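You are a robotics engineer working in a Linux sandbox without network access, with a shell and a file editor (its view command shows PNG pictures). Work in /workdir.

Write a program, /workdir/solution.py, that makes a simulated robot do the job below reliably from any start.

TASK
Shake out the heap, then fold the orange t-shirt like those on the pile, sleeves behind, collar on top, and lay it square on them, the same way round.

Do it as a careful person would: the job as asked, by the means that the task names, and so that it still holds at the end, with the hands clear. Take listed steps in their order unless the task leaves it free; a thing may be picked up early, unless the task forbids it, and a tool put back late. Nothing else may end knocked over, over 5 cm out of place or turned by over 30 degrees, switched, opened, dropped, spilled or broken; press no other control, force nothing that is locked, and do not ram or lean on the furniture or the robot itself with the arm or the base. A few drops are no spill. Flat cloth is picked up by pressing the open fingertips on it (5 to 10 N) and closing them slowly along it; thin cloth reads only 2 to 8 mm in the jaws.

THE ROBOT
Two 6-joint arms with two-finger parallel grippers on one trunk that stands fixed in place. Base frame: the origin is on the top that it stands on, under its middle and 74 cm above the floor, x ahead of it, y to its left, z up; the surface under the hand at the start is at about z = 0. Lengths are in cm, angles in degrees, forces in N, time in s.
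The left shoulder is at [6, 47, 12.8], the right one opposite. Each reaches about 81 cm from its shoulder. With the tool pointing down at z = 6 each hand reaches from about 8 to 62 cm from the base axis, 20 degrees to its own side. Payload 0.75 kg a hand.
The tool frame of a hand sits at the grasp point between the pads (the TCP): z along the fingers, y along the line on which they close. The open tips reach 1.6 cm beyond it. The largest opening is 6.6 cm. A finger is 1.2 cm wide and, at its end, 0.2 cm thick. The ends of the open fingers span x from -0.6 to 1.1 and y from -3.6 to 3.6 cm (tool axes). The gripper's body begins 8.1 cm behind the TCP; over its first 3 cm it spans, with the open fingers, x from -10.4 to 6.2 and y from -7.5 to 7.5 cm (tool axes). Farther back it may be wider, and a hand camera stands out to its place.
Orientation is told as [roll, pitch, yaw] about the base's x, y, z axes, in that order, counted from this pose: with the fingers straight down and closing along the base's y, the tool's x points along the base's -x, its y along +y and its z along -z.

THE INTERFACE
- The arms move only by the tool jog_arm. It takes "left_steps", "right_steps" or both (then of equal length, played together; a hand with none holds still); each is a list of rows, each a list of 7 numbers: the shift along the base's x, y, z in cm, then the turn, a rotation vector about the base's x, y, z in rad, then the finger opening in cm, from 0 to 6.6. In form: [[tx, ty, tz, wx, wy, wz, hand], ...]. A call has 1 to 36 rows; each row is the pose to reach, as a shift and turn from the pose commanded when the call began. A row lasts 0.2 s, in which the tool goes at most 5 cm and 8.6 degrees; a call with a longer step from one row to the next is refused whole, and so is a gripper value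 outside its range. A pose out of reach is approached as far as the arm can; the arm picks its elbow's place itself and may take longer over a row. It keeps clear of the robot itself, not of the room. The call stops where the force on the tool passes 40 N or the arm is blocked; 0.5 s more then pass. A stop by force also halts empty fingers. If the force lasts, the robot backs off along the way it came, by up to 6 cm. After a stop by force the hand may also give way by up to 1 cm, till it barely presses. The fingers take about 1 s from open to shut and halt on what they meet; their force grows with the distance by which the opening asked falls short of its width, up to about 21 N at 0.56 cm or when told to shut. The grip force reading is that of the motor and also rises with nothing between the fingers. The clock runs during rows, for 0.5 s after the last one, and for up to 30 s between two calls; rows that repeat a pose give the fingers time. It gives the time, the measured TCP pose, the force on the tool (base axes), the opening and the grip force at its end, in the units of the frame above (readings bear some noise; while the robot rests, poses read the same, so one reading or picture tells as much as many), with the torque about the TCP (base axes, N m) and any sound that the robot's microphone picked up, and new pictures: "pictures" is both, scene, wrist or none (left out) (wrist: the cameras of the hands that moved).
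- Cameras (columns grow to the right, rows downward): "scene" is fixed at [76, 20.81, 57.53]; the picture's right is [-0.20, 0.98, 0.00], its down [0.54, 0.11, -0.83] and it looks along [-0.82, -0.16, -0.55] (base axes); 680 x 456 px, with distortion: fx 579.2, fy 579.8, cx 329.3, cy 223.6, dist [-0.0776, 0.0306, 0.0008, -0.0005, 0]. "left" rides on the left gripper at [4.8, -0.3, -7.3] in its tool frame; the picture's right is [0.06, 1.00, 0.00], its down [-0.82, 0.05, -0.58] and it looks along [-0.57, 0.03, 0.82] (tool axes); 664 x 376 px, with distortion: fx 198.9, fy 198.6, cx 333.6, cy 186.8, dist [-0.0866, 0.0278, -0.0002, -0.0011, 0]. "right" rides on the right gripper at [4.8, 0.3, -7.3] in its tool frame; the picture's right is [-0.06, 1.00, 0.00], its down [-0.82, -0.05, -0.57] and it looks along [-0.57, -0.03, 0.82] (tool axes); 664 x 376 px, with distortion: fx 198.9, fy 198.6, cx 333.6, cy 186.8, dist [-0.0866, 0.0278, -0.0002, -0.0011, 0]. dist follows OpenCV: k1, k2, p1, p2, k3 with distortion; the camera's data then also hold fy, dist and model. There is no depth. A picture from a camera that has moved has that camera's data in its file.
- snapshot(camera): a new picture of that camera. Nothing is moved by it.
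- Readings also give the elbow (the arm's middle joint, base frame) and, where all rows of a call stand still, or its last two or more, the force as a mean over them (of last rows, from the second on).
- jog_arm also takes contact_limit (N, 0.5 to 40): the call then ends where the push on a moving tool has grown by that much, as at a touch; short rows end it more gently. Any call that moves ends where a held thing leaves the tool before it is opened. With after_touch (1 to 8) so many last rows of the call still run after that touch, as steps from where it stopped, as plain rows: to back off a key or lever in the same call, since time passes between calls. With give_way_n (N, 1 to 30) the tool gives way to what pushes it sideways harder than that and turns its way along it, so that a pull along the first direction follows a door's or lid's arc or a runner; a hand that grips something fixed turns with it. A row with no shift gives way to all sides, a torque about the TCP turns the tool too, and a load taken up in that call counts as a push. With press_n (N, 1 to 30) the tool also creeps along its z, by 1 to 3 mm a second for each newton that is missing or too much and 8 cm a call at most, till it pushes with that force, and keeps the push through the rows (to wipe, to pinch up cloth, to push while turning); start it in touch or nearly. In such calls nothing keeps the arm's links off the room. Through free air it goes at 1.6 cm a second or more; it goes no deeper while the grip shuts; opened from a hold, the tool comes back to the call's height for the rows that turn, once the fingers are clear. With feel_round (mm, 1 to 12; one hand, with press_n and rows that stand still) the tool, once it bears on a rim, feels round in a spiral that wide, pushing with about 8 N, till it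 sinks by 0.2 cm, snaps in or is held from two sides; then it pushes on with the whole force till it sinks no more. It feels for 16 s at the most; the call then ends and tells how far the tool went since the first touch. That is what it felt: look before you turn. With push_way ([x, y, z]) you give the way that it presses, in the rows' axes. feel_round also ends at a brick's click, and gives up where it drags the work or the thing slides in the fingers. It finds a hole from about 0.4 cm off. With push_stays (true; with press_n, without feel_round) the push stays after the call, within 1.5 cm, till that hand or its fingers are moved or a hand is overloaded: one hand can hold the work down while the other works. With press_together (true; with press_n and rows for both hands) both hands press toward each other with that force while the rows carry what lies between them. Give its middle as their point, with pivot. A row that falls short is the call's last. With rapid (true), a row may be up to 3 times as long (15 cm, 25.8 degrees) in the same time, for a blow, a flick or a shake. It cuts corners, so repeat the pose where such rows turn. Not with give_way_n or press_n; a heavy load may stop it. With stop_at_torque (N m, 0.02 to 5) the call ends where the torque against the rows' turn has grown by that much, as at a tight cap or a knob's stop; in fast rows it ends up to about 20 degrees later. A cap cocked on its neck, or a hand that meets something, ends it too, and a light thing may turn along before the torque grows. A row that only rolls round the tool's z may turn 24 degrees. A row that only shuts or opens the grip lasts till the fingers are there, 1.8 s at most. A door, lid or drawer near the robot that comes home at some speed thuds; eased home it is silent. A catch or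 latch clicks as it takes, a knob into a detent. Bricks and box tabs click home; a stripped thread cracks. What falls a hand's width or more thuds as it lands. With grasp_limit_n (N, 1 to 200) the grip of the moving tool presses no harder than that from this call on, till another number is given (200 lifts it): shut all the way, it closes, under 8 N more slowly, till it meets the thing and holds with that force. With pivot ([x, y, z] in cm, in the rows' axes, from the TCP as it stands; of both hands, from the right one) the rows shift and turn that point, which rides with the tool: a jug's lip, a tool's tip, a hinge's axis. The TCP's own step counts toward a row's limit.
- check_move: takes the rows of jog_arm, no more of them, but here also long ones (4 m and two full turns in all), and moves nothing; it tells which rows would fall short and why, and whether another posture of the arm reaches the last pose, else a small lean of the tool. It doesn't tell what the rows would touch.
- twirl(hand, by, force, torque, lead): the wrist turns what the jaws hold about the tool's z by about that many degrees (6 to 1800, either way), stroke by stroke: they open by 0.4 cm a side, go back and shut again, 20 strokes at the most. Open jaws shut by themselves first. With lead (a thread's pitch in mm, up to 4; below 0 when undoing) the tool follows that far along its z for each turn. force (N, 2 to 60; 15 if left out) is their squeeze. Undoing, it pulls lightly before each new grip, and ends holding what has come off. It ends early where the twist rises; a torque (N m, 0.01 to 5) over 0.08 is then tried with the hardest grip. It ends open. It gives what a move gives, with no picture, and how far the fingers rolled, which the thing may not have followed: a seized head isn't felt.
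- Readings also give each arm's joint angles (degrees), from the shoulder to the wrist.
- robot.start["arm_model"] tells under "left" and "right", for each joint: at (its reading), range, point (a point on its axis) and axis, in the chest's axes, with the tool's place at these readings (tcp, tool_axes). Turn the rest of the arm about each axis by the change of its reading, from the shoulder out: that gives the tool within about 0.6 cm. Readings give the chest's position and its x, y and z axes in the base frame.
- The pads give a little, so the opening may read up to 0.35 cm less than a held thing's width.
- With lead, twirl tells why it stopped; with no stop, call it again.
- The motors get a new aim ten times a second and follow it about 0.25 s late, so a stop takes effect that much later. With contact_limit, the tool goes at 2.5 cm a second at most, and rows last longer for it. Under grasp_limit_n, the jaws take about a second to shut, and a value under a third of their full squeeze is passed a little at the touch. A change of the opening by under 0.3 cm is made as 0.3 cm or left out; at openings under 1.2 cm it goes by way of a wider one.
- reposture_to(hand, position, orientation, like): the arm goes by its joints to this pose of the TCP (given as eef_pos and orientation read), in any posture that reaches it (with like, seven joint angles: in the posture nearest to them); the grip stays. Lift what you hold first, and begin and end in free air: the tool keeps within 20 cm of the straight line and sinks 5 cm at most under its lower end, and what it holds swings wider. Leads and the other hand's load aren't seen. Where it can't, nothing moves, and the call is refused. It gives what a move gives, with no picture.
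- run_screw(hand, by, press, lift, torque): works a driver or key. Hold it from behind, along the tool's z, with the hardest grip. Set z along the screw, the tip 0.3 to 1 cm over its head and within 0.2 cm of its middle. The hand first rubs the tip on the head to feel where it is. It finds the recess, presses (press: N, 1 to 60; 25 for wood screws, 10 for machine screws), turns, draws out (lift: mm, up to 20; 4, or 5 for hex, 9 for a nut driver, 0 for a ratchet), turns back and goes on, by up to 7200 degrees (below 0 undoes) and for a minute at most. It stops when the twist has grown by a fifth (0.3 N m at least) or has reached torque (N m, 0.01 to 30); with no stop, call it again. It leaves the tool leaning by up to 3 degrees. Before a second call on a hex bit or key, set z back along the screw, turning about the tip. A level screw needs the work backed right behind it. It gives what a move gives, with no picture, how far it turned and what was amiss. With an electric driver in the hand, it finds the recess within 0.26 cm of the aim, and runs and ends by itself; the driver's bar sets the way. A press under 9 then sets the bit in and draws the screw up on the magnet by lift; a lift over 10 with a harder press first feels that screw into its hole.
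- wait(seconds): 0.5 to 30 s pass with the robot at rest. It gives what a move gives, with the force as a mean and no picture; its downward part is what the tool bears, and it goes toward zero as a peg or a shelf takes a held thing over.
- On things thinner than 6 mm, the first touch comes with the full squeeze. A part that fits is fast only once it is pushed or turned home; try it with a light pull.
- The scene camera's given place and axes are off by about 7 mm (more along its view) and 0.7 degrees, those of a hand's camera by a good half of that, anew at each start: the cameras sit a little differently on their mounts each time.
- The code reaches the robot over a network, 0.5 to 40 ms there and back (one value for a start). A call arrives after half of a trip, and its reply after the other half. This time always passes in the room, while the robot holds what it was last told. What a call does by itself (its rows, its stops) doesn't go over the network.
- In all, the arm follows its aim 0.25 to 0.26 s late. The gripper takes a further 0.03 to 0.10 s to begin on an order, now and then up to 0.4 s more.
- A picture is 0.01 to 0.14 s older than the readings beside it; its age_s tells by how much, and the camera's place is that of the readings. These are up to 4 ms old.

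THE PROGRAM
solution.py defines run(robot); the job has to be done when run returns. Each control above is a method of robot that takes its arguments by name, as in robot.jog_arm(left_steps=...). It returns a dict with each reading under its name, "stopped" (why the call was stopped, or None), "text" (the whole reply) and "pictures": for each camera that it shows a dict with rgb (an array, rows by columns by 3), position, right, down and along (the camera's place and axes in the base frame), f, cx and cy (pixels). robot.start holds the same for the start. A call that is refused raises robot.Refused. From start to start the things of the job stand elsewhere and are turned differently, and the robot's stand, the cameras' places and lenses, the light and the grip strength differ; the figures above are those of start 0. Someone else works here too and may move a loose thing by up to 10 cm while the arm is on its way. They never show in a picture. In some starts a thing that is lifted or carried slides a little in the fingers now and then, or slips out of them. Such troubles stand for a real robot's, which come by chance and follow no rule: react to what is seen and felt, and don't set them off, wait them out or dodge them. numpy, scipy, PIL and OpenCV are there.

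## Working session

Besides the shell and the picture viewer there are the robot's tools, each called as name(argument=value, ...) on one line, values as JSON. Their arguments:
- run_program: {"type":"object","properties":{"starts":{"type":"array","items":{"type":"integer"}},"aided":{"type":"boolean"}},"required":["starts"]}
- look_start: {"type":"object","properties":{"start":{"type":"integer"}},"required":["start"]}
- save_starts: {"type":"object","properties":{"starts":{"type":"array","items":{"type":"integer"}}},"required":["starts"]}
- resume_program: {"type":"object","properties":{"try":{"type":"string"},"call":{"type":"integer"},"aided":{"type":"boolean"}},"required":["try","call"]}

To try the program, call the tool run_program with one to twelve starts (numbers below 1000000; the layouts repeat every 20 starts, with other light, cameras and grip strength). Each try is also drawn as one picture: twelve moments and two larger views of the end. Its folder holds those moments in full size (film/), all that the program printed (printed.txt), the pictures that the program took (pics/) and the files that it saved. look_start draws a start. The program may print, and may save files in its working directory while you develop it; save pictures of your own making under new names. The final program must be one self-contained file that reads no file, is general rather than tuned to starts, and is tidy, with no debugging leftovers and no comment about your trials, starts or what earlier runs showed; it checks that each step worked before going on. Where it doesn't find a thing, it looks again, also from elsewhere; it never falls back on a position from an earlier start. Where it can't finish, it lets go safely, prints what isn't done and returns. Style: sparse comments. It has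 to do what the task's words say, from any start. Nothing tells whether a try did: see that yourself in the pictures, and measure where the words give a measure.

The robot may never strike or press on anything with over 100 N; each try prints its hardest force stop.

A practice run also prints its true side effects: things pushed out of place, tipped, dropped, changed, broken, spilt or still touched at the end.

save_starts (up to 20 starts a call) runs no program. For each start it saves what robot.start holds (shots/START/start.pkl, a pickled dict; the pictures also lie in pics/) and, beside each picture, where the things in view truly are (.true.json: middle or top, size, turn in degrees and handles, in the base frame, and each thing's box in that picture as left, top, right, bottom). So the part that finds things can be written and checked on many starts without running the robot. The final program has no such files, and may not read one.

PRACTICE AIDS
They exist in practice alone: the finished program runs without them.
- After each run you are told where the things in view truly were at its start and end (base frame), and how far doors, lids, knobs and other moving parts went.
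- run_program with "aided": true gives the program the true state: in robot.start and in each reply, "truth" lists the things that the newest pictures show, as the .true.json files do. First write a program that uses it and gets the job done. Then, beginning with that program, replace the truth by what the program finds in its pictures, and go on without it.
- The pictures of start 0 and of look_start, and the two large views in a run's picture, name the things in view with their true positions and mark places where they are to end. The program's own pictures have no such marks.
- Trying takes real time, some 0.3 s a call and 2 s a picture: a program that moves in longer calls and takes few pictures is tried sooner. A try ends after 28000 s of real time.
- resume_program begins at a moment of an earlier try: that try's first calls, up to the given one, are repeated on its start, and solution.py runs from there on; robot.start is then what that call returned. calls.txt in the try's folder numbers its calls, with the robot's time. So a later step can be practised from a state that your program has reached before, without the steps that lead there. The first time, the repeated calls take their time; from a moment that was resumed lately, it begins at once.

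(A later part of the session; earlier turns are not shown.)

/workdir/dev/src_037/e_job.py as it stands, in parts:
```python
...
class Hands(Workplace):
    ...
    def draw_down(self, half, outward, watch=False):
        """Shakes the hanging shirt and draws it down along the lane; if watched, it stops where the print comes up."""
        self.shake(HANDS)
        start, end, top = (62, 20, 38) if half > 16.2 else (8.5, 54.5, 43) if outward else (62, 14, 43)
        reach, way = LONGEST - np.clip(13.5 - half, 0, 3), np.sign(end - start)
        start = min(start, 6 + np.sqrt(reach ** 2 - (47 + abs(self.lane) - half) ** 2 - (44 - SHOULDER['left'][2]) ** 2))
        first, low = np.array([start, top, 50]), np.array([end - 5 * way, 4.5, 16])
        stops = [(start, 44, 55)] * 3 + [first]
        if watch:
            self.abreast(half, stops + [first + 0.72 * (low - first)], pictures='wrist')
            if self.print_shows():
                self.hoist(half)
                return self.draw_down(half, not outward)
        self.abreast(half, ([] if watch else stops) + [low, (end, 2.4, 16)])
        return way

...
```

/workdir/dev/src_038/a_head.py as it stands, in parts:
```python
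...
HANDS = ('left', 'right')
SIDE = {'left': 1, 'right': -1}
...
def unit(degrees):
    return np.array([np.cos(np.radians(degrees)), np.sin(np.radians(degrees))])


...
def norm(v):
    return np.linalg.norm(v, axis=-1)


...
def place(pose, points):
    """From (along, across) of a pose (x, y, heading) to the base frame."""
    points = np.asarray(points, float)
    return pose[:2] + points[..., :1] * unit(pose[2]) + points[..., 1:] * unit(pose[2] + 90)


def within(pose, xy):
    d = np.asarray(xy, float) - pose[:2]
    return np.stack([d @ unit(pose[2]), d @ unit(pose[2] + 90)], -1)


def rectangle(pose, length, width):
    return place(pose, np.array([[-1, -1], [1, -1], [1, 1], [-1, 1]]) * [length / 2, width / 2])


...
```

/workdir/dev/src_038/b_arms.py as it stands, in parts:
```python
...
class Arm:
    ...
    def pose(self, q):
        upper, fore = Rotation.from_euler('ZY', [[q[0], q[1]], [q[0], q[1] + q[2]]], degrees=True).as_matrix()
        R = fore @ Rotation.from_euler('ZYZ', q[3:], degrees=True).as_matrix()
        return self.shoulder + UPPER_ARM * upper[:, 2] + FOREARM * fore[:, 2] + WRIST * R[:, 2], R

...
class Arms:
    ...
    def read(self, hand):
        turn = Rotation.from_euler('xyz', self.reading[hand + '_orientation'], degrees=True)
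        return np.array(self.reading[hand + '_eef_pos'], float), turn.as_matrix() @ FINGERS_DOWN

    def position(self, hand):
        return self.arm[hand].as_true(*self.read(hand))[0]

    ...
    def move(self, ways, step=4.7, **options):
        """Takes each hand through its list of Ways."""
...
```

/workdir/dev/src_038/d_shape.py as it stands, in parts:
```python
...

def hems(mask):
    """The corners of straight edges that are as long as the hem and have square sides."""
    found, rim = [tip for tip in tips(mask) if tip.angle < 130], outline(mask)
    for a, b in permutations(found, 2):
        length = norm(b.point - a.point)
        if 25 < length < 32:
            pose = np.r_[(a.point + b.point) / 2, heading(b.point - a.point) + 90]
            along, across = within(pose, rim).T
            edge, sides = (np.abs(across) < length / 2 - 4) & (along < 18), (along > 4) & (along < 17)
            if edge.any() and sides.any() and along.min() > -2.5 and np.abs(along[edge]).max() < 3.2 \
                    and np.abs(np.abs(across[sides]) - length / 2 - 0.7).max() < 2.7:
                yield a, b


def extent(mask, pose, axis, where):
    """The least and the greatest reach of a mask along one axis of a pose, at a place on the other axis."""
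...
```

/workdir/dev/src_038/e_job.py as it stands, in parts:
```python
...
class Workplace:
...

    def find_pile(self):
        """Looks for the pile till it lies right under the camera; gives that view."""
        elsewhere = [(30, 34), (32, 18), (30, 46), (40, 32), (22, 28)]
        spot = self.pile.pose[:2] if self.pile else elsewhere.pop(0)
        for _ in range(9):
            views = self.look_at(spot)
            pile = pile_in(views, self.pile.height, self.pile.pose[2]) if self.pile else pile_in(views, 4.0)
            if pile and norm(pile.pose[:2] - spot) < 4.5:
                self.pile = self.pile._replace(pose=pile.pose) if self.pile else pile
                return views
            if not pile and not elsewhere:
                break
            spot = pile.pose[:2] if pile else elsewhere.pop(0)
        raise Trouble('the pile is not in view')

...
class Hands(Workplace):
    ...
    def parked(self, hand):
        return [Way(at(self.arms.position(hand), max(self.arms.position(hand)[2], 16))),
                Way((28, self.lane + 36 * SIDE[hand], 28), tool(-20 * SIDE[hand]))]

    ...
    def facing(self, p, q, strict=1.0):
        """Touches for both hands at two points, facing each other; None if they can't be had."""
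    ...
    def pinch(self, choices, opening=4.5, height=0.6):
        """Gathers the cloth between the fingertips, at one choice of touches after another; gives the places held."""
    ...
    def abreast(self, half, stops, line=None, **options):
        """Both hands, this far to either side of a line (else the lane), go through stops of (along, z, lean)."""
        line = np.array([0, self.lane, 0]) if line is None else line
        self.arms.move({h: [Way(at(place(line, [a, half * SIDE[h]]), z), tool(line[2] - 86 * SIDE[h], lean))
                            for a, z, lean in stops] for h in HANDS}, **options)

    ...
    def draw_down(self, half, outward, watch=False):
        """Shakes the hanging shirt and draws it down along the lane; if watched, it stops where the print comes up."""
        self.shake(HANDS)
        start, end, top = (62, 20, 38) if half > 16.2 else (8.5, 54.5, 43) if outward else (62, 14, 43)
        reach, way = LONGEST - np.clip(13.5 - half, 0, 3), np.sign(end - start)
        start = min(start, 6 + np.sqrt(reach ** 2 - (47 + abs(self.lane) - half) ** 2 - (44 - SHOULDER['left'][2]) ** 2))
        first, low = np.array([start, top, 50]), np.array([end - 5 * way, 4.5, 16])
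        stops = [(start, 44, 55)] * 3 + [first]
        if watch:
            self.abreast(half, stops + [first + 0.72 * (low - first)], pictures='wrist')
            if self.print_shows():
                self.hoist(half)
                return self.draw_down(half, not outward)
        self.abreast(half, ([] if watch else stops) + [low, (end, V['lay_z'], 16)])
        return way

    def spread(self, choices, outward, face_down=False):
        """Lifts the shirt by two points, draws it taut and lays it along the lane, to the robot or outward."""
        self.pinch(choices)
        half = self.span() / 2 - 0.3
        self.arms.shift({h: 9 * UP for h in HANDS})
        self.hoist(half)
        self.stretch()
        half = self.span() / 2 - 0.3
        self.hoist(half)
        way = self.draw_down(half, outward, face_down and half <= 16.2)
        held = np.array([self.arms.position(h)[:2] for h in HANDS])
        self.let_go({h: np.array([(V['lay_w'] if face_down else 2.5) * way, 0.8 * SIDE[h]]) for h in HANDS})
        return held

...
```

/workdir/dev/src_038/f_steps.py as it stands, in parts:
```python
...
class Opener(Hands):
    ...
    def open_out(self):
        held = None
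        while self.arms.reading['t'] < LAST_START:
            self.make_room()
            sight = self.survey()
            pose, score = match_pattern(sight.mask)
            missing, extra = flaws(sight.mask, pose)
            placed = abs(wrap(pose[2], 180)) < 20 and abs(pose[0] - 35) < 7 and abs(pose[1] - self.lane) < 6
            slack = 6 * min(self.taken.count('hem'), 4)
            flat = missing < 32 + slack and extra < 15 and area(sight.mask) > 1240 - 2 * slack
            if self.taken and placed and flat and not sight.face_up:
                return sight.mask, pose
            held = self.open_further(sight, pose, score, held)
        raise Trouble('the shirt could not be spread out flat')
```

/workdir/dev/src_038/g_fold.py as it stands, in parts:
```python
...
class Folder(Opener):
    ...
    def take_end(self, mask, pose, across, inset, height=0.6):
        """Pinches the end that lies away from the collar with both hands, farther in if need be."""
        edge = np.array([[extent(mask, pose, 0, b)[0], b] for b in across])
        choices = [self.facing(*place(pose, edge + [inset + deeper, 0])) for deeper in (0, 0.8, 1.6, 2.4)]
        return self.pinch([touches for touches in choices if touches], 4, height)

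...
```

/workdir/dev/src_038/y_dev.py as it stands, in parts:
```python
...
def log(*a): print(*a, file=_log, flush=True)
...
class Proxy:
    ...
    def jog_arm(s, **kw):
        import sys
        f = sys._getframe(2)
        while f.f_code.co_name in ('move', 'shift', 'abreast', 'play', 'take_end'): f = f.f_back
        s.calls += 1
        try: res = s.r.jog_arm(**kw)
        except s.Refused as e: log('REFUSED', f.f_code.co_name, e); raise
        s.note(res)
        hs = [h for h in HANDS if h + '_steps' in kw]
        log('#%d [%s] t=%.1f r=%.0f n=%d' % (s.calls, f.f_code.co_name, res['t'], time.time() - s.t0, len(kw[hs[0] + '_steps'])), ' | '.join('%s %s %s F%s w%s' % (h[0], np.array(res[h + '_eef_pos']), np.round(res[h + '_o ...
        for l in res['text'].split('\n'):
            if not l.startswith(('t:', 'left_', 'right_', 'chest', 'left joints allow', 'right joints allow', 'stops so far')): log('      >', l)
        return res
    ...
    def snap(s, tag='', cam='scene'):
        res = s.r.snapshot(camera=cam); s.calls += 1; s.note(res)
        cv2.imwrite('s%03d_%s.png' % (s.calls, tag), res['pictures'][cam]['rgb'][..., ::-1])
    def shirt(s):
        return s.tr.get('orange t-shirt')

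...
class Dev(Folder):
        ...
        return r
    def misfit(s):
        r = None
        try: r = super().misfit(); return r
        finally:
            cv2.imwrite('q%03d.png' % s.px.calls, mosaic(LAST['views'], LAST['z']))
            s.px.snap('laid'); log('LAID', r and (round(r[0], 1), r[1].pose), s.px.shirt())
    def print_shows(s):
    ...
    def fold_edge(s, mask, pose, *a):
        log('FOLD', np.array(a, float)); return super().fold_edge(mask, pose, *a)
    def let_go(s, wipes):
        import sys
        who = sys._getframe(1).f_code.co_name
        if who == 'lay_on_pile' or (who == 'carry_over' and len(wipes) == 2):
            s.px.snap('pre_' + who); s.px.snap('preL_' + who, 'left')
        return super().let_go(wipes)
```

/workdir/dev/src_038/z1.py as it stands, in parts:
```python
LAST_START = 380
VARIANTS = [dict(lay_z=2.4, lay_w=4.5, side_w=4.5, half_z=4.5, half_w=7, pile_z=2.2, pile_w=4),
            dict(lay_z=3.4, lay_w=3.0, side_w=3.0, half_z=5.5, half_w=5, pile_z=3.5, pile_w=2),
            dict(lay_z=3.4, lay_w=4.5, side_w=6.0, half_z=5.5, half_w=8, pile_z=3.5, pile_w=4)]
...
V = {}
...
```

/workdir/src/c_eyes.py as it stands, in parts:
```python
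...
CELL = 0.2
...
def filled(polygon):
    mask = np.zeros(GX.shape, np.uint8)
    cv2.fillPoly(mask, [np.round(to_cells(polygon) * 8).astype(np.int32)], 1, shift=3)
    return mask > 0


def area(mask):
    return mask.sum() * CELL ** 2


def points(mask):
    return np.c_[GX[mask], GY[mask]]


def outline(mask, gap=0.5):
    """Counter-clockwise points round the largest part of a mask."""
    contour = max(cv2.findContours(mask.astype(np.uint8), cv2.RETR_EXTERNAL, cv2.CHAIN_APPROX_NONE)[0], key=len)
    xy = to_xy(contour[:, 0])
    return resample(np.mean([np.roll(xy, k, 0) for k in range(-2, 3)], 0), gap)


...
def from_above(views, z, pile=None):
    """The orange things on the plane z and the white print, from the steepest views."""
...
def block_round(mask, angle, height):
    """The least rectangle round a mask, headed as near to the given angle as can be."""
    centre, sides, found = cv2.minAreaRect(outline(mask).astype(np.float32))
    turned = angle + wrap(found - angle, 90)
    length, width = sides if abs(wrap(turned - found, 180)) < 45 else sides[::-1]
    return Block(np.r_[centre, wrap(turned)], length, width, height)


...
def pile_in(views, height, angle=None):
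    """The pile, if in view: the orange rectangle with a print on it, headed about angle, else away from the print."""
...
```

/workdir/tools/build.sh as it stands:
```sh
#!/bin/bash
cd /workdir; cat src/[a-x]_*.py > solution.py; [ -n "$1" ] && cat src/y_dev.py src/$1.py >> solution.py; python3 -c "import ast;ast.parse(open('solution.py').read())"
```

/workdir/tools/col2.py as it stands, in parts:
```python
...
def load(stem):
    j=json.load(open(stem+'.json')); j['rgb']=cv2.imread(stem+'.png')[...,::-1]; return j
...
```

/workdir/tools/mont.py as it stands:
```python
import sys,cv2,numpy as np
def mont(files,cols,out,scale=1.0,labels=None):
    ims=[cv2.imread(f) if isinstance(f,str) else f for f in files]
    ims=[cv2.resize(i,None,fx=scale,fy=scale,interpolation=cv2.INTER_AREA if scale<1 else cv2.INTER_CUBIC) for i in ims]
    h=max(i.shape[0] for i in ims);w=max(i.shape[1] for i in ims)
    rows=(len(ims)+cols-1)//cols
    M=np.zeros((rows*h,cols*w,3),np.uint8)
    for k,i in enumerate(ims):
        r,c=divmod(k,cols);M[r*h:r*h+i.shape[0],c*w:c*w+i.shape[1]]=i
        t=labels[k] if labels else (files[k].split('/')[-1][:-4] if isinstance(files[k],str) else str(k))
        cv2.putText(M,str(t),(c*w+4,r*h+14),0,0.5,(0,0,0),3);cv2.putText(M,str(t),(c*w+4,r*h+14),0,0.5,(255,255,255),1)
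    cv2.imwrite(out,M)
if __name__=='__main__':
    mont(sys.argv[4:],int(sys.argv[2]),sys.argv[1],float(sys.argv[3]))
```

```bash
cd /workdir; cat src/g_fold.py
```

```text
# ---------------------------------------------------------------- folding and stacking

class Folder(Opener):
    """Folds the face-down shirt into a packet of the pile's size. Poses are headed toward the collar."""

    def fold_edge(self, mask, pose, side, along, crease, inset, onward=0.0):
        """Takes the shirt's edge at one place over a crease that lies this far from its middle line."""
        edge = extent(mask, pose, 1, along)[(side + 1) // 2]
        hand = 'left' if side * unit(pose[2])[0] > 0 else 'right'
        spots = place(pose, [along, edge - side * inset] + np.array([[0, 0], [0.5, -1.2 * side], [2.5, -1.4 * side]]))
        held = self.pinch([{hand: self.stance(hand, spot, pose[2], period=180)} for spot in spots], opening=4)
        along, across = within(pose, held[hand])
        self.carry_over({hand: at(place(pose, [along + onward, 2 * side * crease - across]), 4)}, V['side_w'])

    def next_fold(self, mask, pose):
        """What to fold in next: the hem's corners, the sleeves, then whatever still sticks out."""
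        half = self.pile.width / 2
        along, across = within(pose, points(mask)).T
        for side in (1, -1):
            if (side * across[np.abs(along + 16) < 0.6] > half + 3.5).any():
                return side, -16, half + 0.1, 1.0
        for side in (1, -1):
            if (side * across[np.abs(along - 8) < 0.6] > half + 4.5).any():
                sleeve = along[(side * across > 15.3) & (along > 0)]
                return side, sleeve.mean() - 1.5 if len(sleeve) > 150 else 8, half + 0.6, 1.5, 1.5
        far = np.abs(across).argmax()
        side = int(np.sign(across[far]))
        if side * across[far] > half + 2.4:
            near = (side * (across[far] - across) < 1) & (np.abs(along - along[far]) < 8)
            return side, np.median(along[near]), half, 1.0

    def fold_sides(self, mask, pose):
        for _ in range(11):
            fold = self.next_fold(mask, pose)
            if not fold:
                return mask
            with suppress(Slip):
                self.fold_edge(mask, pose, *fold)
            mask = self.survey(1.0).mask
        raise Trouble('the sides do not stay folded')

    def take_end(self, mask, pose, across, inset, height=0.6):
        """Pinches the end that lies away from the collar with both hands, farther in if need be."""
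        edge = np.array([[extent(mask, pose, 0, b)[0], b] for b in across])
        choices = [self.facing(*place(pose, edge + [inset + deeper, 0])) for deeper in (0, 0.8, 1.6, 2.4)]
        return self.pinch([touches for touches in choices if touches], 4, height)

    def fold_in_half(self, mask, angle):
        strip = block_round(mask, angle, 0)
        if not (38 < strip.length < 47 and abs(strip.width - self.pile.width - 0.7) < 3.2):
            raise Trouble('the sides are not folded neatly')
        crease = strip.length / 2 - self.pile.length - 2.4
        edges = extent(mask, strip.pose, 1, 4 - strip.length / 2)
        across = edges.mean() + np.array([-1, 1]) * max(np.ptp(edges) / 2 - 2, 6.6)
        goals = {}
        for h, spot in self.take_end(mask, strip.pose, across, 1.6).items():
            along, b = within(strip.pose, spot)
            goals[h] = at(place(strip.pose, [2 * crease - along, b - edges.mean()]), V['half_z'])
        self.carry_over(goals, V['half_w'])
        return self.find_packet(angle)

    def find_packet(self, angle):
        mask = self.survey(1.5).mask
        packet = block_round(mask, angle, 3.0)
        if max(abs(np.subtract(packet[1:3], self.pile[1:3]) - 1.1)) > 2.7 or fill_of(mask, packet) < 0.8:
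            raise Trouble('the shirt is not folded neatly')
        return packet, mask

    def slide_packet(self, packet, goal):
        """Both hands press on the packet and move it toward a pose, by a quarter turn at most."""
        d = goal[:2] - packet.pose[:2]
        turn = np.clip(wrap(goal[2] - packet.pose[2]), -90, 90) if norm(d) < 9 else 0.0
        if abs(turn) < 25:
            d[1] += np.clip(2 * d[1], -2.3, 2.3)  # the leaves shear before they slide
        stops = []
        for share in np.linspace(0, 1, int(max(abs(turn) / 10, norm(d) / 1.5)) + 2):
            angle = turn * (share - 0.5)
            stops.append({h: Touch(packet.pose[:2] + d * share + SIDE[h] * (7 + share * abs(turn) / 150) * unit(90 + angle),
                                   tool(0.7 * angle - 90 * SIDE[h], 28), 0) for h in HANDS})
        self.set_down(stops[0], 4, packet.height - 0.8)
        self.arms.move({h: [Way(rows=4)] + [Way(self.arms.position(h) + at(stop[h].point - stops[0][h].point, 0), stop[h].rotation)
                                            for stop in stops[1:]] for h in HANDS}, press_n=3)
        self.arms.shift({h: 10 * UP for h in HANDS})
        return self.find_packet(packet.pose[2] + turn)

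    def ready_packet(self, packet, mask):
        """Brings the packet clear of the pile's way, with its crease at the far end."""
        goal = np.array([31, max(-10, self.mat[1] - 8.5), 180])
        for _ in range(7):
            d = packet.pose[:2] - goal[:2]
            if abs(d[0]) < 8 and max(-4, self.mat[1] - 11 - goal[1]) < d[1] < 2.5 and abs(wrap(packet.pose[2] - 180)) < 24:
                return packet, mask
            packet, mask = self.slide_packet(packet, goal)
        raise Trouble('the folded shirt could not be turned')

    def lay_on_pile(self, packet, mask):
        """Lifts the packet by the ends of its crease and lays it on the pile with the collar's leaf up."""
        across = np.array([-1, 1]) * max(packet.width / 2 - 2.5, 6.6)
        middle = np.mean(list(self.take_end(mask, packet.pose, across, 1.3, packet.height - 1).values()), 0)
        half, top = self.span() / 2 + 0.3, self.pile.height + 0.5
        hang = top + packet.length - 1.3
        self.abreast(half, [(-1, 9, 30), (-7, 19, 32), (-10, hang + 5, 35)],
                     np.r_[middle, wrap(packet.pose[2], 180)], step=3.5)
        self.check_grip(HANDS)
        line, end = np.r_[place(self.pile.pose, [0, -0.5]), self.pile.pose[2]], 2.7 - packet.length / 2
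        self.abreast(half, [(15, hang + 4.5, 40)] * 3, line, step=3)
        # A call for each stop: every call makes up for what the hands have fallen behind.
        for stop in ((15, hang + 2.5, 40), (14.5, hang + 0.5, 40), (13, hang - 3.5, 40), (end + 14, top + 13, 35),
                     (end + 5, top + 6.5, 30), (end + 1, top + V['pile_z'] + 1, 30), (end, top + V['pile_z'], 30)):
            self.check_grip(HANDS)
            self.abreast(half, [stop], line, step=2.5)
        self.let_go({h: place(np.array([0, 0, line[2]]), [-V['pile_w'], SIDE[h]]) for h in HANDS})

    def misfit(self):
        """How far the shirt stands out over the pile, and how the stack looks."""
        self.arms.move({h: self.parked(h)[:1 if h == 'left' else 2] for h in HANDS})
        views, height = self.look_at(self.pile.pose[:2]), self.pile.height + 2
        things, white = from_above(views, height)
        middle = filled(rectangle(self.pile.pose, self.pile.length - 3, self.pile.width - 3))
        seen = pile_in(views, height, self.pile.pose[2])
        if seen and area(white & middle) > 15:
            q = within(self.pile.pose, outline(max(things, key=lambda thing: area(thing & middle))))
            return (np.abs(q) - np.array(self.pile[1:3]) / 2).max(), seen
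        raise Trouble('the shirt lies untidily on the pile')

    def take_off_pile(self):
        spots = place(self.pile.pose, [[-6, -3], [-2, 0], [4, 3]])
        self.shake_out('left', [self.stance('left', spot, -90, period=180, strict=0.3) for spot in spots], self.pile.height + 1.5)

    def stack(self, packet, mask):
        """Slides the pile to where both hands reach it and lays the packet on it."""
        self.arms.move({'right': self.parked('right')})
        self.find_pile()
        angle = np.clip(self.pile.pose[2], -15, -7)
        room = rectangle(np.array([0, 0, angle]), *self.pile[1:3])[:, 1].max() + 3.2
        self.slide_pile(np.array([29.5 - 0.17 * angle, GY[mask].max() + room, angle]), 1)
        self.lay_on_pile(packet, mask)
        overhang, seen = self.misfit()
        if overhang > 2.8:
            raise Trouble('the shirt does not lie square on the pile')
        self.adopt(seen)

    def adopt(self, stack):
        """From here on the pile is known by the look of the shirt on top of it."""
        if self.home is not None:
            self.home = np.r_[place(self.home, within(self.pile.pose, stack.pose[:2])), self.home[2]]
        self.pile = stack

    def fold(self):
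        try:
            mask, pose = self.open_out()
        except Lost:
            self.take_off_pile()
            mask, pose = self.open_out()
        strip = self.fold_sides(mask, pose)
        self.stack(*self.ready_packet(*self.fold_in_half(strip, pose[2])))

    def put_pile_back(self):
        """Slides the pile home, with a gap left to the foot of the left arm."""
        def gap(pose):
            return norm(resample(rectangle(pose, *self.pile[1:3]), 0.5) - foot).min()

        def at_home(pose):
            return norm(pose[:2] - self.home[:2]) < 3.3 and abs(wrap(pose[2] - self.home[2])) < 17 and gap(pose) > 11

        foot = SHOULDER['left'][:2]
        if self.home is not None:
            aside = np.clip(12.5 - gap(self.home), 0, 2.2) * unit(heading(self.home[:2] - foot))
            self.find_pile()
            self.slide_pile(self.home + [*aside, 0], -1, at_home)
        self.arms.move({h: self.parked(h) for h in HANDS})

    def attempt(self, step, tries):
        """Tries a step till it works; gives what went wrong last if it never does."""
        for _ in range(tries):
            try:
                return step()
            except Trouble as trouble:
                problem = trouble
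                self.put_down()
            if self.arms.reading['t'] > LAST_START and step == self.fold:
                break
        return problem

    def work(self):
        problem = self.attempt(self.find_places, 3) or self.attempt(self.fold, 20)
        if problem:
            print(f'Not done: the shirt is not folded and laid square on the pile ({problem}).')
        problem = self.attempt(self.put_pile_back, 3)
        if problem:
            print(f'Not done: the pile is not back in its place ({problem}).')


def run(robot):
    Folder(robot).work()
```

```bash
cd /workdir; ls runs | tail -14; cat tools/laid.py; cat tools/folds.py; cat /tmp/p1.py; grep -h VARIANT runs/038_*/log.txt
```

```text
037_start36
037_start5
038_start40
038_start41
038_start42
038_start43
038_start44
038_start45
038_start46
038_start47
038_start48
038_start49
038_start50
038_start51
# usage: laid.py RUN : true corners of the laid shirt in the true pile's frame
exec(open('/workdir/tools/data.py').read())
np.set_printoptions(precision=1,suppress=True,linewidth=200)
for d in sorted(glob.glob('/workdir/runs/%s_*'%sys.argv[1]),key=lambda s:int(s.split('start')[1])):
    P=None; pk=None
    for l in open(d+'/log.txt'):
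        if l.startswith('PILE') and 'true (' in l:
            c,y=eval(l.split('true ')[1]); P=np.r_[c[:2],y]
        if l.startswith('SURVEY') and 'fill' in l: pk=l.split('] [')[1].split(']')[0]
        if l.startswith('LAID') and "{'name" in l:
            T=eval(l[l.index("{'name"):])
            q=within(P,np.array(T['corners'])[:,:2]); q=q[np.argsort(np.arctan2(q[:,1],q[:,0]))]
            print(d.split('start')[1].rjust(3),'packet',pk,'hd',P[2],'c',within(P,T['centre'][:2]),'neck',within(P,T['neck'][:2]),T['neck'][2],'corn',*q,'top',T['top_z'], l[5:l.index("{'name")][:60] if len(sys.argv)>2 else '')
# usage: folds.py RUN starts scale : per fold attempt: flat, strip, packet, ready packet, laid
exec(open('/workdir/tools/data.py').read())
ims=[];n=[]
for k in sys.argv[2].split(','):
    d='runs/%s_start%s'%(sys.argv[1],k); L=[l.strip() for l in open(d+'/log.txt')]; seq=[]; last=None; lastcall=0; on=False; out=[]
    for l in L:
        m=re.match(r'#(\d+)',l)
        if m: lastcall=int(m.group(1))
        if l.startswith('SURVEY'):
            last=l.split()[1]
            if on: seq.append(last)
        if l.startswith('FOLD'):
            if not on: seq=[last]; on=True; nf=0
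            nf=len(seq)
        if l.startswith('LAID') and on: out.append([seq[0]]+seq[nf:nf+2]+[seq[-1] if len(seq)>nf+2 else None,'q%03d'%lastcall]); on=False
        if l.startswith('TROUBLE') and on: out.append(([seq[0]]+seq[nf:nf+2]+[seq[-1] if len(seq)>nf+2 else None]+[None]*3)[:5]); on=False
    for row in out:
        for f in row:
            if not f: ims.append(np.zeros((10,10,3),np.uint8)); n.append(''); continue
            im=cv2.imread(f'{d}/{f}.png')
            if f[0]=='o':
                D=pickle.load(open(f'{d}/{f}.pkl','rb')); y0=int(to_cells(np.array([0,D['lane']]))[0]); c=lambda p: tuple(int(v) for v in np.round(to_cells(np.array(p[:2],float))))
                for m in D['marks']: cv2.line(im,c(m[1]-2*m[2]),c(m[1]+2*m[2]),(255,255,255) if m[0]=='left' else (255,255,0),2)
                ims.append(im[45:320,y0-125:y0+125]); n.append('%s %s z%s'%(k,f,D['truth'] and D['truth']['top_z']))
            else: ims.append(im[75:350,110:360]); n.append(k+' '+f)
mont(ims,int(os.environ.get('C',10)),'v/a.png',float(sys.argv[3]),n)
exec(open('/workdir/tools/data.py').read())
np.set_printoptions(precision=1,suppress=True,linewidth=200)
def white_of(f):
    c=cv2.imread(f)[...,::-1].astype(np.float32); h,s,v=cv2.split(cv2.cvtColor(c,cv2.COLOR_RGB2HSV)); return (s<.42)&(v>120)&((h<100)|(s<.12))
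def turn_of(mark,model):
    tree=cKDTree(model-model.mean(0)); q=mark-mark.mean(0)
    angles=np.arange(-30,31,1.5)
    return angles[np.argmin([tree.query(within(np.array([0,0,a]),q))[0].mean() for a in angles])]
E=[]
for d in sorted(glob.glob('runs/03[678]_*')):
    P=None
    for l in open(d+'/log.txt'):
        m=re.match(r'#(\d+)',l)
        if m: call=int(m.group(1))
        if l.startswith('PILE') and 'true (' in l:
            c,y=eval(l.split('true ')[1]); P=np.r_[c[:2],y]; M=np.array(re.findall(r'\[([^\]]*)\]',l)[0].split(),float); pc=call
        if l.startswith('LAID') and "{'name" in l:
            T=eval(l[l.index("{'name"):]); box=filled(rectangle(M,19,15))
            model=within(M,points(white_of(f'{d}/q{pc:03d}.png')&box)); mark=within(M,points(white_of(f'{d}/q{call:03d}.png')&box))
            if len(mark)>100:
                a=turn_of(mark,model); off=mark.mean(0)-model.mean(0); neck=within(P,T['neck'][:2])
                pred=off+(11-model.mean(0)[0])*(unit(a)-[1,0])
                print(d[5:],'area',round(len(model)*.04),round(len(mark)*.04),'model',model.mean(0),'off',off,'turn',a,'pred',pred,'neck',neck-[11,0]); E.append(neck-[11,0]-pred)
            break
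E=np.array(E); print(np.median(E,0),E.std(0))
for d in sorted(glob.glob('runs/03[678]_*')):
    L=[l for l in open(d+'/log.txt') if l.startswith(('STEP','SURVEY','FOLD'))]; w='WATCH True' in open(d+'/log.txt').read()
    for i,l in enumerate(L[:-2]):
        if l.startswith('STEP') and L[i+2].startswith('FOLD'):
            D=pickle.load(open(f'{d}/{L[i+1].split()[1]}.pkl','rb')); a,b=within(D['pose'],points(D['mask'])).T
            print(d[5:].replace('_start','/'),'out' if abs(D['pose'][2])>90 else 'in','W'*w,[int(((s*b>15.3)&(a>0)).sum()*.04) for s in (1,-1)],end='; ')
VARIANT 0 6 /workdir/runs/038_start40
VARIANT 1 7 /workdir/runs/038_start41
VARIANT 2 3242 /workdir/runs/038_start42
VARIANT 2 8 /workdir/runs/038_start43
VARIANT 2 11 /workdir/runs/038_start44
VARIANT 0 9 /workdir/runs/038_start45
VARIANT 1 10 /workdir/runs/038_start46
VARIANT 1 1 /workdir/runs/038_start47
VARIANT 2 2 /workdir/runs/038_start48
VARIANT 2 5 /workdir/runs/038_start49
VARIANT 1 4 /workdir/runs/038_start50
VARIANT 0 3 /workdir/runs/038_start51
```

```bash
cd /workdir; python3 tools/laid.py 038; cat > /tmp/w1.py <<'E'
exec(open('/workdir/tools/data.py').read())
np.set_printoptions(precision=1,suppress=True,linewidth=200)
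for d in sorted(glob.glob('runs/%s_*'%sys.argv[1])):
    L=[l for l in open(d+'/log.txt') if l.startswith(('STEP','SURVEY','FOLD','VARIANT'))]
    v=L[0].split()[1] if L[0].startswith('VARIANT') else ''
    for i,l in enumerate(L[:-2]):
        if l.startswith('FOLD') and L[i+1].startswith('SURVEY') and not L[i+2].startswith('FOLD'):
            D=pickle.load(open(f'{d}/{L[i+1].split()[1]}.pkl','rb')); 
            j=max(k for k in range(i) if L[k].startswith('SURVEY') and 'score' in L[k]); F=pickle.load(open(f'{d}/{L[j].split()[1]}.pkl','rb'))
            b=block_round(D['mask'],F['pose'][2],0)
            ws=[]
            for a in (-18,-14,-8,-2,4,10,14):
                try: e=extent(D['mask'],F['pose'],1,a); ws.append('%5.1f/%4.1f'%tuple(e))
                except Exception: ws.append('-')
            print(d[-2:],'v',v,'L %.1f W %.1f'%b[1:3],' '.join(ws),'nf',sum(x.startswith('FOLD') for x in L[j:i+1]))
E
python3 /tmp/w1.py 038
```

```text
 40 packet 23.6 17.7 hd -7.0 c [-2.6 -0. ] neck [9.9 3.7] 4.3 corn [-12.4  -7.4] [10.4 -8.1] [9.8 9.3] [-12.9   7.9] top 8.0 
 41 packet 23.9 18.4 hd -5.0 c [-3.5  0.2] neck [9.6 4.2] 4.3 corn [-10.6  -9.7] [11.1 -5.5] [9.2 9.7] [-15.2   4.6] top 9.3 
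 43 packet 25.5 19.3 hd -8.0 c [-3.5 -0.3] neck [11.4 -0. ] 4.3 corn [-12.4  -9.8] [ 10.9 -10. ] [12.4  5.2] [-14.1   6.6] top 8.2 
 44 packet 22.9 17.6 hd -9.0 c [-4.  -0.6] neck [8.1 2.5] 4.3 corn [-12.5  -9.5] [ 8.5 -7.3] [8.6 7.9] [-12.9   7. ] top 8.4 
 45 packet 24.3 17.4 hd -7.0 c [-2.6 -1.1] neck [11.2 -1.8] 4.3 corn [-13.3  -8.8] [ 9.9 -9.4] [9.8 8.6] [-11.9   7.7] top 8.1 
 46 packet 23.3 19.1 hd -8.0 c [-0.3 -0.3] neck [12.1 -2. ] 3.3 corn [-11.2 -10.3] [ 11.6 -10. ] [11.1 10. ] [-9.4  8.4] top 7.9 
 47 packet 22.4 18.9 hd -2.0 c [-1.1 -1. ] neck [11.1 -0.6] 4.3 corn [-10.7  -9.6] [  9.6 -11.1] [9.2 7.6] [-11.    6.4] top 8.4 
 48 packet 23.  17.8 hd -4.0 c [-2.1 -0.9] neck [10.3 -2.3] 4.3 corn [-12.5  -8.8] [  8.2 -11.6] [11.   4.5] [-10.6   9.1] top 8.0 
 50 packet 25.1 19.3 hd -9.0 c [-3.  -0.4] neck [11.7 -0.8] 4.3 corn [-13.   -8.3] [  8.8 -10.2] [10.1  9. ] [-12.6   8.1] top 8.1 
 51 packet 23.5 18.4 hd -8.0 c [-1.   0.3] neck [11.9  0.4] 3.8 corn [-11.2  -8. ] [11.3 -8.2] [12.1  7.1] [-10.6   8.6] top 7.8 
40 v 0 L 43.0 W 18.0  -8.5/ 6.5  -7.8/ 7.0  -9.0/ 7.6  -9.0/ 8.0  -8.8/ 8.8  -8.6/ 9.0  -8.5/ 8.5 nf 4
41 v 1 L 41.6 W 18.1  -8.6/ 6.6  -8.6/ 7.3  -8.8/ 8.6  -9.1/ 8.6  -9.0/ 9.0  -8.9/ 8.7  -8.6/ 8.3 nf 4
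43 v 2 L 42.5 W 19.7  -8.9/ 5.9  -9.5/ 6.9 -10.3/ 7.3 -10.7/ 7.9 -10.7/ 8.7  -9.3/ 9.0  -9.1/ 9.3 nf 4
44 v 2 L 42.8 W 17.4  -7.5/ 7.9  -7.6/ 7.8  -8.5/ 7.7  -8.8/ 7.9  -8.1/ 8.1  -8.4/ 7.2  -8.7/ 6.2 nf 4
45 v 0 L 42.8 W 19.9  -7.9/ 7.3  -8.3/ 7.9  -8.3/ 9.0  -8.3/ 9.5  -8.2/ 9.6  -8.4/11.0  -8.5/10.7 nf 4
46 v 1 L 41.6 W 18.9 -10.3/ 7.1  -9.8/ 6.9  -9.9/ 8.3  -9.6/ 8.8  -8.7/ 8.5  -9.4/ 7.8  -9.7/ 7.1 nf 4
47 v 1 L 42.7 W 20.4  -9.2/ 7.0  -9.4/ 7.4  -9.1/ 8.5  -9.5/ 8.9  -9.5/ 9.1  -9.8/ 9.8 -10.0/10.2 nf 4
48 v 2 L 42.0 W 18.2  -8.3/ 8.4  -8.3/ 8.4  -9.1/ 8.8  -9.3/ 8.3  -8.4/ 8.1  -8.8/ 7.8  -8.7/ 7.5 nf 4
49 v 2 L 41.5 W 17.3  -6.6/ 8.5  -7.3/ 8.9  -7.0/ 8.6  -7.7/ 7.9  -7.3/ 8.3  -8.4/ 8.3  -9.2/ 8.0 nf 5
50 v 1 L 42.5 W 20.8  -9.6/ 5.8  -9.7/ 6.9  -9.4/ 8.4  -9.0/ 8.8  -8.9/ 9.1  -9.4/11.2  -9.4/10.4 nf 5
51 v 0 L 41.6 W 17.6  -8.8/ 7.2  -8.7/ 7.7  -7.9/ 8.4  -8.2/ 8.8  -7.9/ 8.5  -8.3/ 8.1  -8.7/ 7.5 nf 4
```

```bash
cd /workdir; python3 - <<'E'
import re
def sub(f,a,b):
    s=open(f).read(); assert s.count(a)==1,(f,a,s.count(a)); open(f,'w').write(s.replace(a,b))
e,f,g,c,d='src/e_job.py','src/f_steps.py','src/g_fold.py','src/c_eyes.py','src/d_shape.py'
sub(e,"stops = [(start, 44, 55)] * 3 + [first]","stops = [(30, 50, 55), (start + 3 * way, 49, 55)] + [(start, 45.5, 55)] * 3 + [first]")
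sub(e,"(end, V['lay_z'], 16)","(end, 2.4, 16)")
sub(e,"(V['lay_w'] if face_down else 2.5)","(4.5 if face_down else 2.5)")
sub(e,'''    def find_pile(self):
        """Looks for the pile till it lies right under the camera; gives that view."""''','''    def find_pile(self):
        """Looks for the pile till it lies right under the camera; gives that view."""''')
sub(d,'''def hems(mask):''','''def sleeve(mask, pose, side):
    """Where the cloth that stands out beside the chest lies along the shirt, cell by cell."""
    along, across = within(pose, points(mask)).T
    return along[(side * across > 15.3) & (along > 0)]


def hems(mask):''')
sub(f,"""area(sight.mask) > 1240 - 2 * slack
            if self.taken and placed and flat and not sight.face_up:""","""area(sight.mask) > 1240 - 2 * slack
            sleeves_out = min(len(sleeve(sight.mask, pose, side)) for side in (1, -1)) * CELL ** 2 > 14.5 - slack / 4
            if self.taken and placed and flat and sleeves_out and not sight.face_up:""")
sub(g,"def fold_edge(self, mask, pose, side, along, crease, inset, onward=0.0):","def fold_edge(self, mask, pose, side, along, crease, inset, height=4.0, onward=0.0):")
sub(g,"2 * side * crease - across]), 4)}, V['side_w'])","2 * side * crease - across]), height)}, 3.2)")
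sub(g,"return side, -16, half + 0.1, 1.0","return side, -16, half + 0.9, 1.0")
sub(g,"""                sleeve = along[(side * across > 15.3) & (along > 0)]
                return side, sleeve.mean() - 1.5 if len(sleeve) > 150 else 8, half + 0.6, 1.5, 1.5""",
"""                cuff = sleeve(mask, pose, side)
                return side, cuff.mean() - 1.5 if len(cuff) > 150 else 8, half + 0.6, 1.5, 4.6, 1.5""")
sub(g,"(side * across[np.abs(along + 16) < 0.6] > half + 3.5)","(side * across[np.abs(along + 16) < 0.6] > half + 3.5)")
sub(g,'''    def take_end(self, mask, pose, across, inset, height=0.6):
        """Pinches the end that lies away from the collar with both hands, farther in if need be."""
        edge = np.array([[extent(mask, pose, 0, b)[0], b] for b in across])
        choices = [self.facing(*place(pose, edge + [inset + deeper, 0])) for deeper in (0, 0.8, 1.6, 2.4)]
        return self.pinch([touches for touches in choices if touches], 4, height)
''','''    def take_end(self, pose, spots, opening=4, height=0.6):
        """Pinches the end that lies away from the collar with both hands, farther in if need be."""
        choices = [self.facing(*place(pose, np.add(spots, [deeper, 0]))) for deeper in (0, 0.8, 1.6, 2.4)]
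        return self.pinch([touches for touches in choices if touches], opening, height)
''')
sub(g,"self.pile.length - 2.4","self.pile.length - 2.2")
sub(g,"self.take_end(mask, strip.pose, across, 1.6).items():","self.take_end(strip.pose, [[extent(mask, strip.pose, 0, b)[0] + 1.6, b] for b in across]).items():")
sub(g,"V['half_z'])","4.8)"); sub(g,"V['half_w']","7")
sub(g,"""        middle = np.mean(list(self.take_end(mask, packet.pose, across, 1.3, packet.height - 1).values()), 0)
""","""        along = np.mean([extent(mask, packet.pose, 0, b)[0] for b in across]) + V['inset']
        middle = np.mean(list(self.take_end(packet.pose, [[along, b] for b in across], V['opening'], packet.height - 1).values()), 0)
""")
sub(g,"[0, -0.5]), self.pile.pose[2]], 2.7 - packet.length / 2","[0, -0.4]), self.pile.pose[2]], 3.3 - V['short'] - packet.length / 2")
sub(g,"(end + 1, top + V['pile_z'] + 1, 30), (end, top + V['pile_z'], 30)","(end + 1, top + 3.8, 30), (end, top + 2.8, 30)")
sub(g,"[-V['pile_w'], SIDE[h]]","[-3, SIDE[h]]")
sub(g,'''    def misfit(self):
        """How far the shirt stands out over the pile, and how the stack looks."""''','''    def misfit(self, model):
        """How far the shirt stands out over the pile, how far its collar is off, and how the stack looks."""''')
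sub(g,'''        things, white = from_above(views, height)
        middle = filled(rectangle(self.pile.pose, self.pile.length - 3, self.pile.width - 3))
        seen = pile_in(views, height, self.pile.pose[2])
        if seen and area(white & middle) > 15:
            q = within(self.pile.pose, outline(max(things, key=lambda thing: area(thing & middle))))
            return (np.abs(q) - np.array(self.pile[1:3]) / 2).max(), seen
''','''        seen, mark = pile_in(views, height, self.pile.pose[2]), print_on(views, self.pile._replace(height=height))
        if seen and len(mark) > 0.5 * len(model):
            foot = filled(rectangle(*self.pile[:3]))
            q = within(self.pile.pose, outline(max(from_above(views, height)[0], key=lambda thing: area(thing & foot))))
            return (np.abs(q) - np.array(self.pile[1:3]) / 2).max(), collar_offset(mark, model, self.pile.length), seen
''')
sub(g,'''        self.arms.move({'right': self.parked('right')})
        self.find_pile()
        angle =''','''        self.arms.move({'right': self.parked('right')})
        model = print_on(self.find_pile(), self.pile)
        angle =''')
sub(g,'''        overhang, seen = self.misfit()
        if overhang > 2.8:''','''        overhang, collar, seen = self.misfit(model)
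        if overhang > 2.8 or norm(collar) > V['collar']:''')
s=open(c).read().rstrip('\n')+'''


def print_on(views, block):
    """The points of the print on top of a block, in its axes."""
    top = filled(rectangle(block.pose, block.length - 3, block.width - 3))
    return within(block.pose, points(from_above(views, block.height)[1] & top))


def collar_offset(mark, model, length):
    """How far a shirt's collar lies from that of a model shirt, as told by the shift and turn of their prints."""
    tree, centred = cKDTree(model - model.mean(0)), mark - mark.mean(0)
    turn = min(np.arange(-30, 31, 1.5), key=lambda a: tree.query(within(np.array([0, 0, a]), centred))[0].mean())
    return mark.mean(0) - model.mean(0) + (length / 2 - model[:, 0].mean()) * (unit(turn) - [1, 0])

'''
open(c,'w').write(s)
y='src/y_dev.py'
sub(y,"""    def misfit(s):
        r = None
        try: r = super().misfit(); return r""","""    def abreast(s, half, stops, *a, **k):
        import sys
        super().abreast(half, stops, *a, **k)
        if sys._getframe(1).f_code.co_name == 'lay_on_pile' and (len(stops) == 3 or stops[0][0] == 13 or stops[0][2] == 35):
            s.px.snap('hang'); t = s.px.shirt(); log('HANG', stops[-1], [s.arms.position(h).round(2).tolist() for h in HANDS], t and t.get('neck'))
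    def misfit(s, model):
        r = None
        try: r = super().misfit(model); return r""")
sub(y,"(round(r[0], 1), r[1].pose)","(round(r[0], 1), r[1], r[2].pose)")
sub(y,"('move', 'shift', 'abreast', 'play', 'take_end')","('move', 'shift', 'abreast', 'play', 'take_end')")
sub(y,"""            s.px.snap('pre_' + who); s.px.snap('preL_' + who, 'left')""","""            s.px.snap('pre_' + who); t = s.px.shirt(); log('PRE', who, [s.arms.position(h).round(2).tolist() for h in HANDS], t and t.get('neck'))""")
z='src/z1.py'
s=open(z).read()
s=re.sub(r"LAST_START = 380\nVARIANTS = .*?\]\ndef variant","""LAST_START = 560
VARIANTS = [dict(opening=4, inset=1.3, short=0, collar=3.3), dict(opening=3.2, inset=0.7, short=0.5, collar=3.3)]
def variant""",s,flags=re.S)
open(z,'w').write(s)
E
tools/build.sh z1; cat tools/kin.py | head -40
```

```text
exec(open('/workdir/tools/fake.py').read())
import traceback
class K(Folder):
    def let_go(s,w):
        super().let_go(w); who=sys._getframe(1).f_code.co_name
        if len(sys.argv)>1 and len(w)==2: print('   ',who,*[(s.arms.position(h).round(),np.round(s.arms.reading[h+'_orientation'])) for h in w])
    def survey(s,z=.6):
        s.look_over_mat(); m=s.script.pop(0) if len(s.script)>1 else s.script[0]; return Sight(m,False)
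    def misfit(s): return 0,s.pile
    def print_shows(s): return rng.random()<.5
    def find_pile(s): s.look({'left': at(s.pile.pose[:2]-[7,0],37)})
    def slide_packet(s,packet,goal):
        d=goal[:2]-packet.pose[:2]; turn=np.clip(wrap(goal[2]-packet.pose[2]),-90,90) if norm(d)<9 else 0
        s.script=[filled(rectangle(np.r_[goal[:2],packet.pose[2]+turn],22.5,19))]; return super().slide_packet(packet,goal)
rng=np.random.default_rng(0); V=globals().get('V',{}); V.update(globals().get('VARIANTS',[{}])[-1])
for mat,pile in (((32,-7.5),(25.5,26.5,12)),((42,2.5),(32.6,45.7,11)),((42,-7.5),(31.8,26.6,22)),((42,-7.5),(35.4,35,-20)),((42,2.5),(31.5,34.9,22))):
  for ang in (0,180):
    j=K(Proxy(Fake())); j.mat=np.r_[mat,0,48,55]; j.pile=Block(np.array(pile,float),22.2,18.3,3.6); BAD.clear()
    for a in j.arms.arm.values(): a.offsets=rng.normal(size=6)*[1.5,.6,.6,5,2,2]
    j.make_room()
    pose=np.array([35.5,j.lane,ang]); flat=filled(place(pose,PATTERN)); strip=filled(rectangle(pose,43.5,19))
    try:
        j.script=[flat]; sight=j.survey()
        j.shake_out('left',[j.stance('left',(30,0),0)]); j.shake_out('right',[j.stance('right',(30,0),0)])
        j.open_further(sight,pose,.7,None); j.taken=['tip']; j.open_further(sight,pose,.7,None); assert j.taken[-1]=='hem'
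        for w in (21,14,9):
            for o in (0,1): j.spread([j.facing(np.array([20,j.lane+w]),np.array([20,j.lane-w]))],o,w==14)
        t0=j.arms.reading['t']
        a,b=within(pose,np.dstack([GX,GY])).transpose(2,0,1)
        j.script=[flat&~((a<0)&(b>9.5)),flat&~((a<0)&(abs(b)>9.5)),flat&~((a<0)&(abs(b)>9.5))&(b<9.5),strip,filled(rectangle(np.r_[place(pose,[10.5,0]),ang],22.5,19))]
        j.stack(*j.ready_packet(*j.fold_in_half(j.fold_sides(flat,pose),ang))); t1=j.arms.reading['t']; j.take_off_pile(); j.arms.move({"left":[Way(opening=0)]}); j.put_down(); j.put_pile_back()
        print(mat,pile,ang,'t',round(t1-t0),BAD[:3])
    except Exception: print(mat,pile,ang,traceback.format_exc()[-700:])
```

```bash
cd /workdir; sed -i 's/def misfit(s): return 0,s.pile/def misfit(s,m): return 0,np.zeros(2),s.pile/; s/^rng=np.random/print_on=lambda v,p: None\nrng=np.random/' tools/kin.py; time python3 tools/kin.py 2>&1 | tail -12
```

```text
(32, -7.5) (25.5, 26.5, 12) 0 t 196 [('draw_down', 'infeasible', 'left', array([54.,  3., 49.]), array([-42.,  31.,  42.,  -7.,  12.,  18.])), ('draw_down', 'jump', 'left', array([58.,  3., 47.]), array([-41.,  38.,  40.,  58.,   5., -46.]), array([-39.,  39.,  40., -78.,   5.,  86.]))]
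(32, -7.5) (25.5, 26.5, 12) 180 t 152 []
(42, 2.5) (32.6, 45.7, 11) 0 t 187 []
(42, 2.5) (32.6, 45.7, 11) 180 t 157 []
(42, -7.5) (31.8, 26.6, 22) 0 t 174 []
(42, -7.5) (31.8, 26.6, 22) 180 t 131 []
(42, -7.5) (35.4, 35, -20) 0 t 177 []
(42, -7.5) (35.4, 35, -20) 180 t 145 []
(42, 2.5) (31.5, 34.9, 22) 0 t 174 []
(42, 2.5) (31.5, 34.9, 22) 180 t 143 []
real	0m18.653s
user	0m18.674s
sys	0m0.124s
```

```bash
cd /workdir; for n in 6 8; do sed -i -E "s/\(start \+ [0-9]+ \* way, 49, 55\)/(start + $n * way, 49, 55)/" src/e_job.py; tools/build.sh z1; echo $n; python3 tools/kin.py 2>&1 | grep -v '\[\]$' | cut -c1-400; done; sed -n '/def nearest_rotation/,/raise Trouble/p' src/b_arms.py >/dev/null; cat tools/fake.py | head -60
```

```text
6
8
# kinematic stand-in: checks row limits and joint continuity
import sys,pickle,glob,os,time
os.makedirs('/tmp/fake',exist_ok=True); src=open('/workdir/solution.py').read(); os.chdir('/tmp/fake')
if os.path.exists('log.txt'): os.remove('log.txt')
exec(src)
BAD=[]
class Fake:
    class Refused(Exception): pass
    def __init__(s,k=3):
        s.start=pickle.load(open(f'/workdir/shots/{k}/start.pkl','rb')); s.s=dict(s.start); s.s['pictures']={}
    def jog_arm(s,**kw):
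        r=dict(s.s); k=3 if kw.get('rapid') else 1
        f=sys._getframe(2)
        while f.f_code.co_name in ('move','shift','abreast','play'): f=f.f_back
        for h in HANDS:
            rows=kw.get(h+'_steps')
            if rows is None: continue
            a=np.array(rows); assert 1<=len(a)<=36
            assert norm(np.diff(np.r_[np.zeros((1,3)),a[:,:3]],axis=0)).max()<=5*k
            Rs=Rotation.from_rotvec(np.r_[np.zeros((1,3)),a[:,3:6]]); assert np.degrees((Rs[1:]*Rs[:-1].inv()).magnitude()).max()<=8.6*k
            R0=Rotation.from_euler('xyz',r[h+'_orientation'],degrees=True)
            P=r[h+'_eef_pos']+np.r_[np.zeros((1,3)),a[:,:3]]; R=(Rs*R0).as_matrix()@FINGERS_DOWN; A=Arm(h)
            q=A.joints(P,R); good=A.can_take(P,R,-0.9)
            if not good[1:].all(): i=good[1:].argmin()+1; BAD.append((f.f_code.co_name,'infeasible',h,P[i].round(),q[i].round()))
            if np.abs(np.diff(q,axis=0)).max()>45: i=np.abs(np.diff(q,axis=0)).max(1).argmax(); BAD.append((f.f_code.co_name,'jump',h,P[i].round(),q[i].round(),q[i+1].round()))
            r[h+'_eef_pos']=list(r[h+'_eef_pos']+a[-1,:3]); r[h+'_orientation']=list((Rs[-1]*R0).as_euler('xyz',degrees=True)); r[h+'_gripper_width']=max(.4,round(a[-1,6],1))
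        r['t']+=len(a)*.2+.5; r['text']='t:'; s.s=r; return r
def fake_look(s,spots,inward=0,lean=0):
    s.arms.move({h:[Way(p,tool(-inward*SIDE[h],lean),6.6)] for h,p in spots.items()}); return []
Workplace.look=fake_look
```

```bash
cd /workdir; sed -i -E "s/\(start \+ [0-9]+ \* way, 49, 55\)/(start + 7 * way, 49, 55)/" src/e_job.py; tools/build.sh z1; python3 tools/kin.py 2>&1 | grep -v '\[\]$' | cut -c1-300; cp -r src dev/src_039; rm -f /tmp/variant_counter
```

```text
(no output)
```

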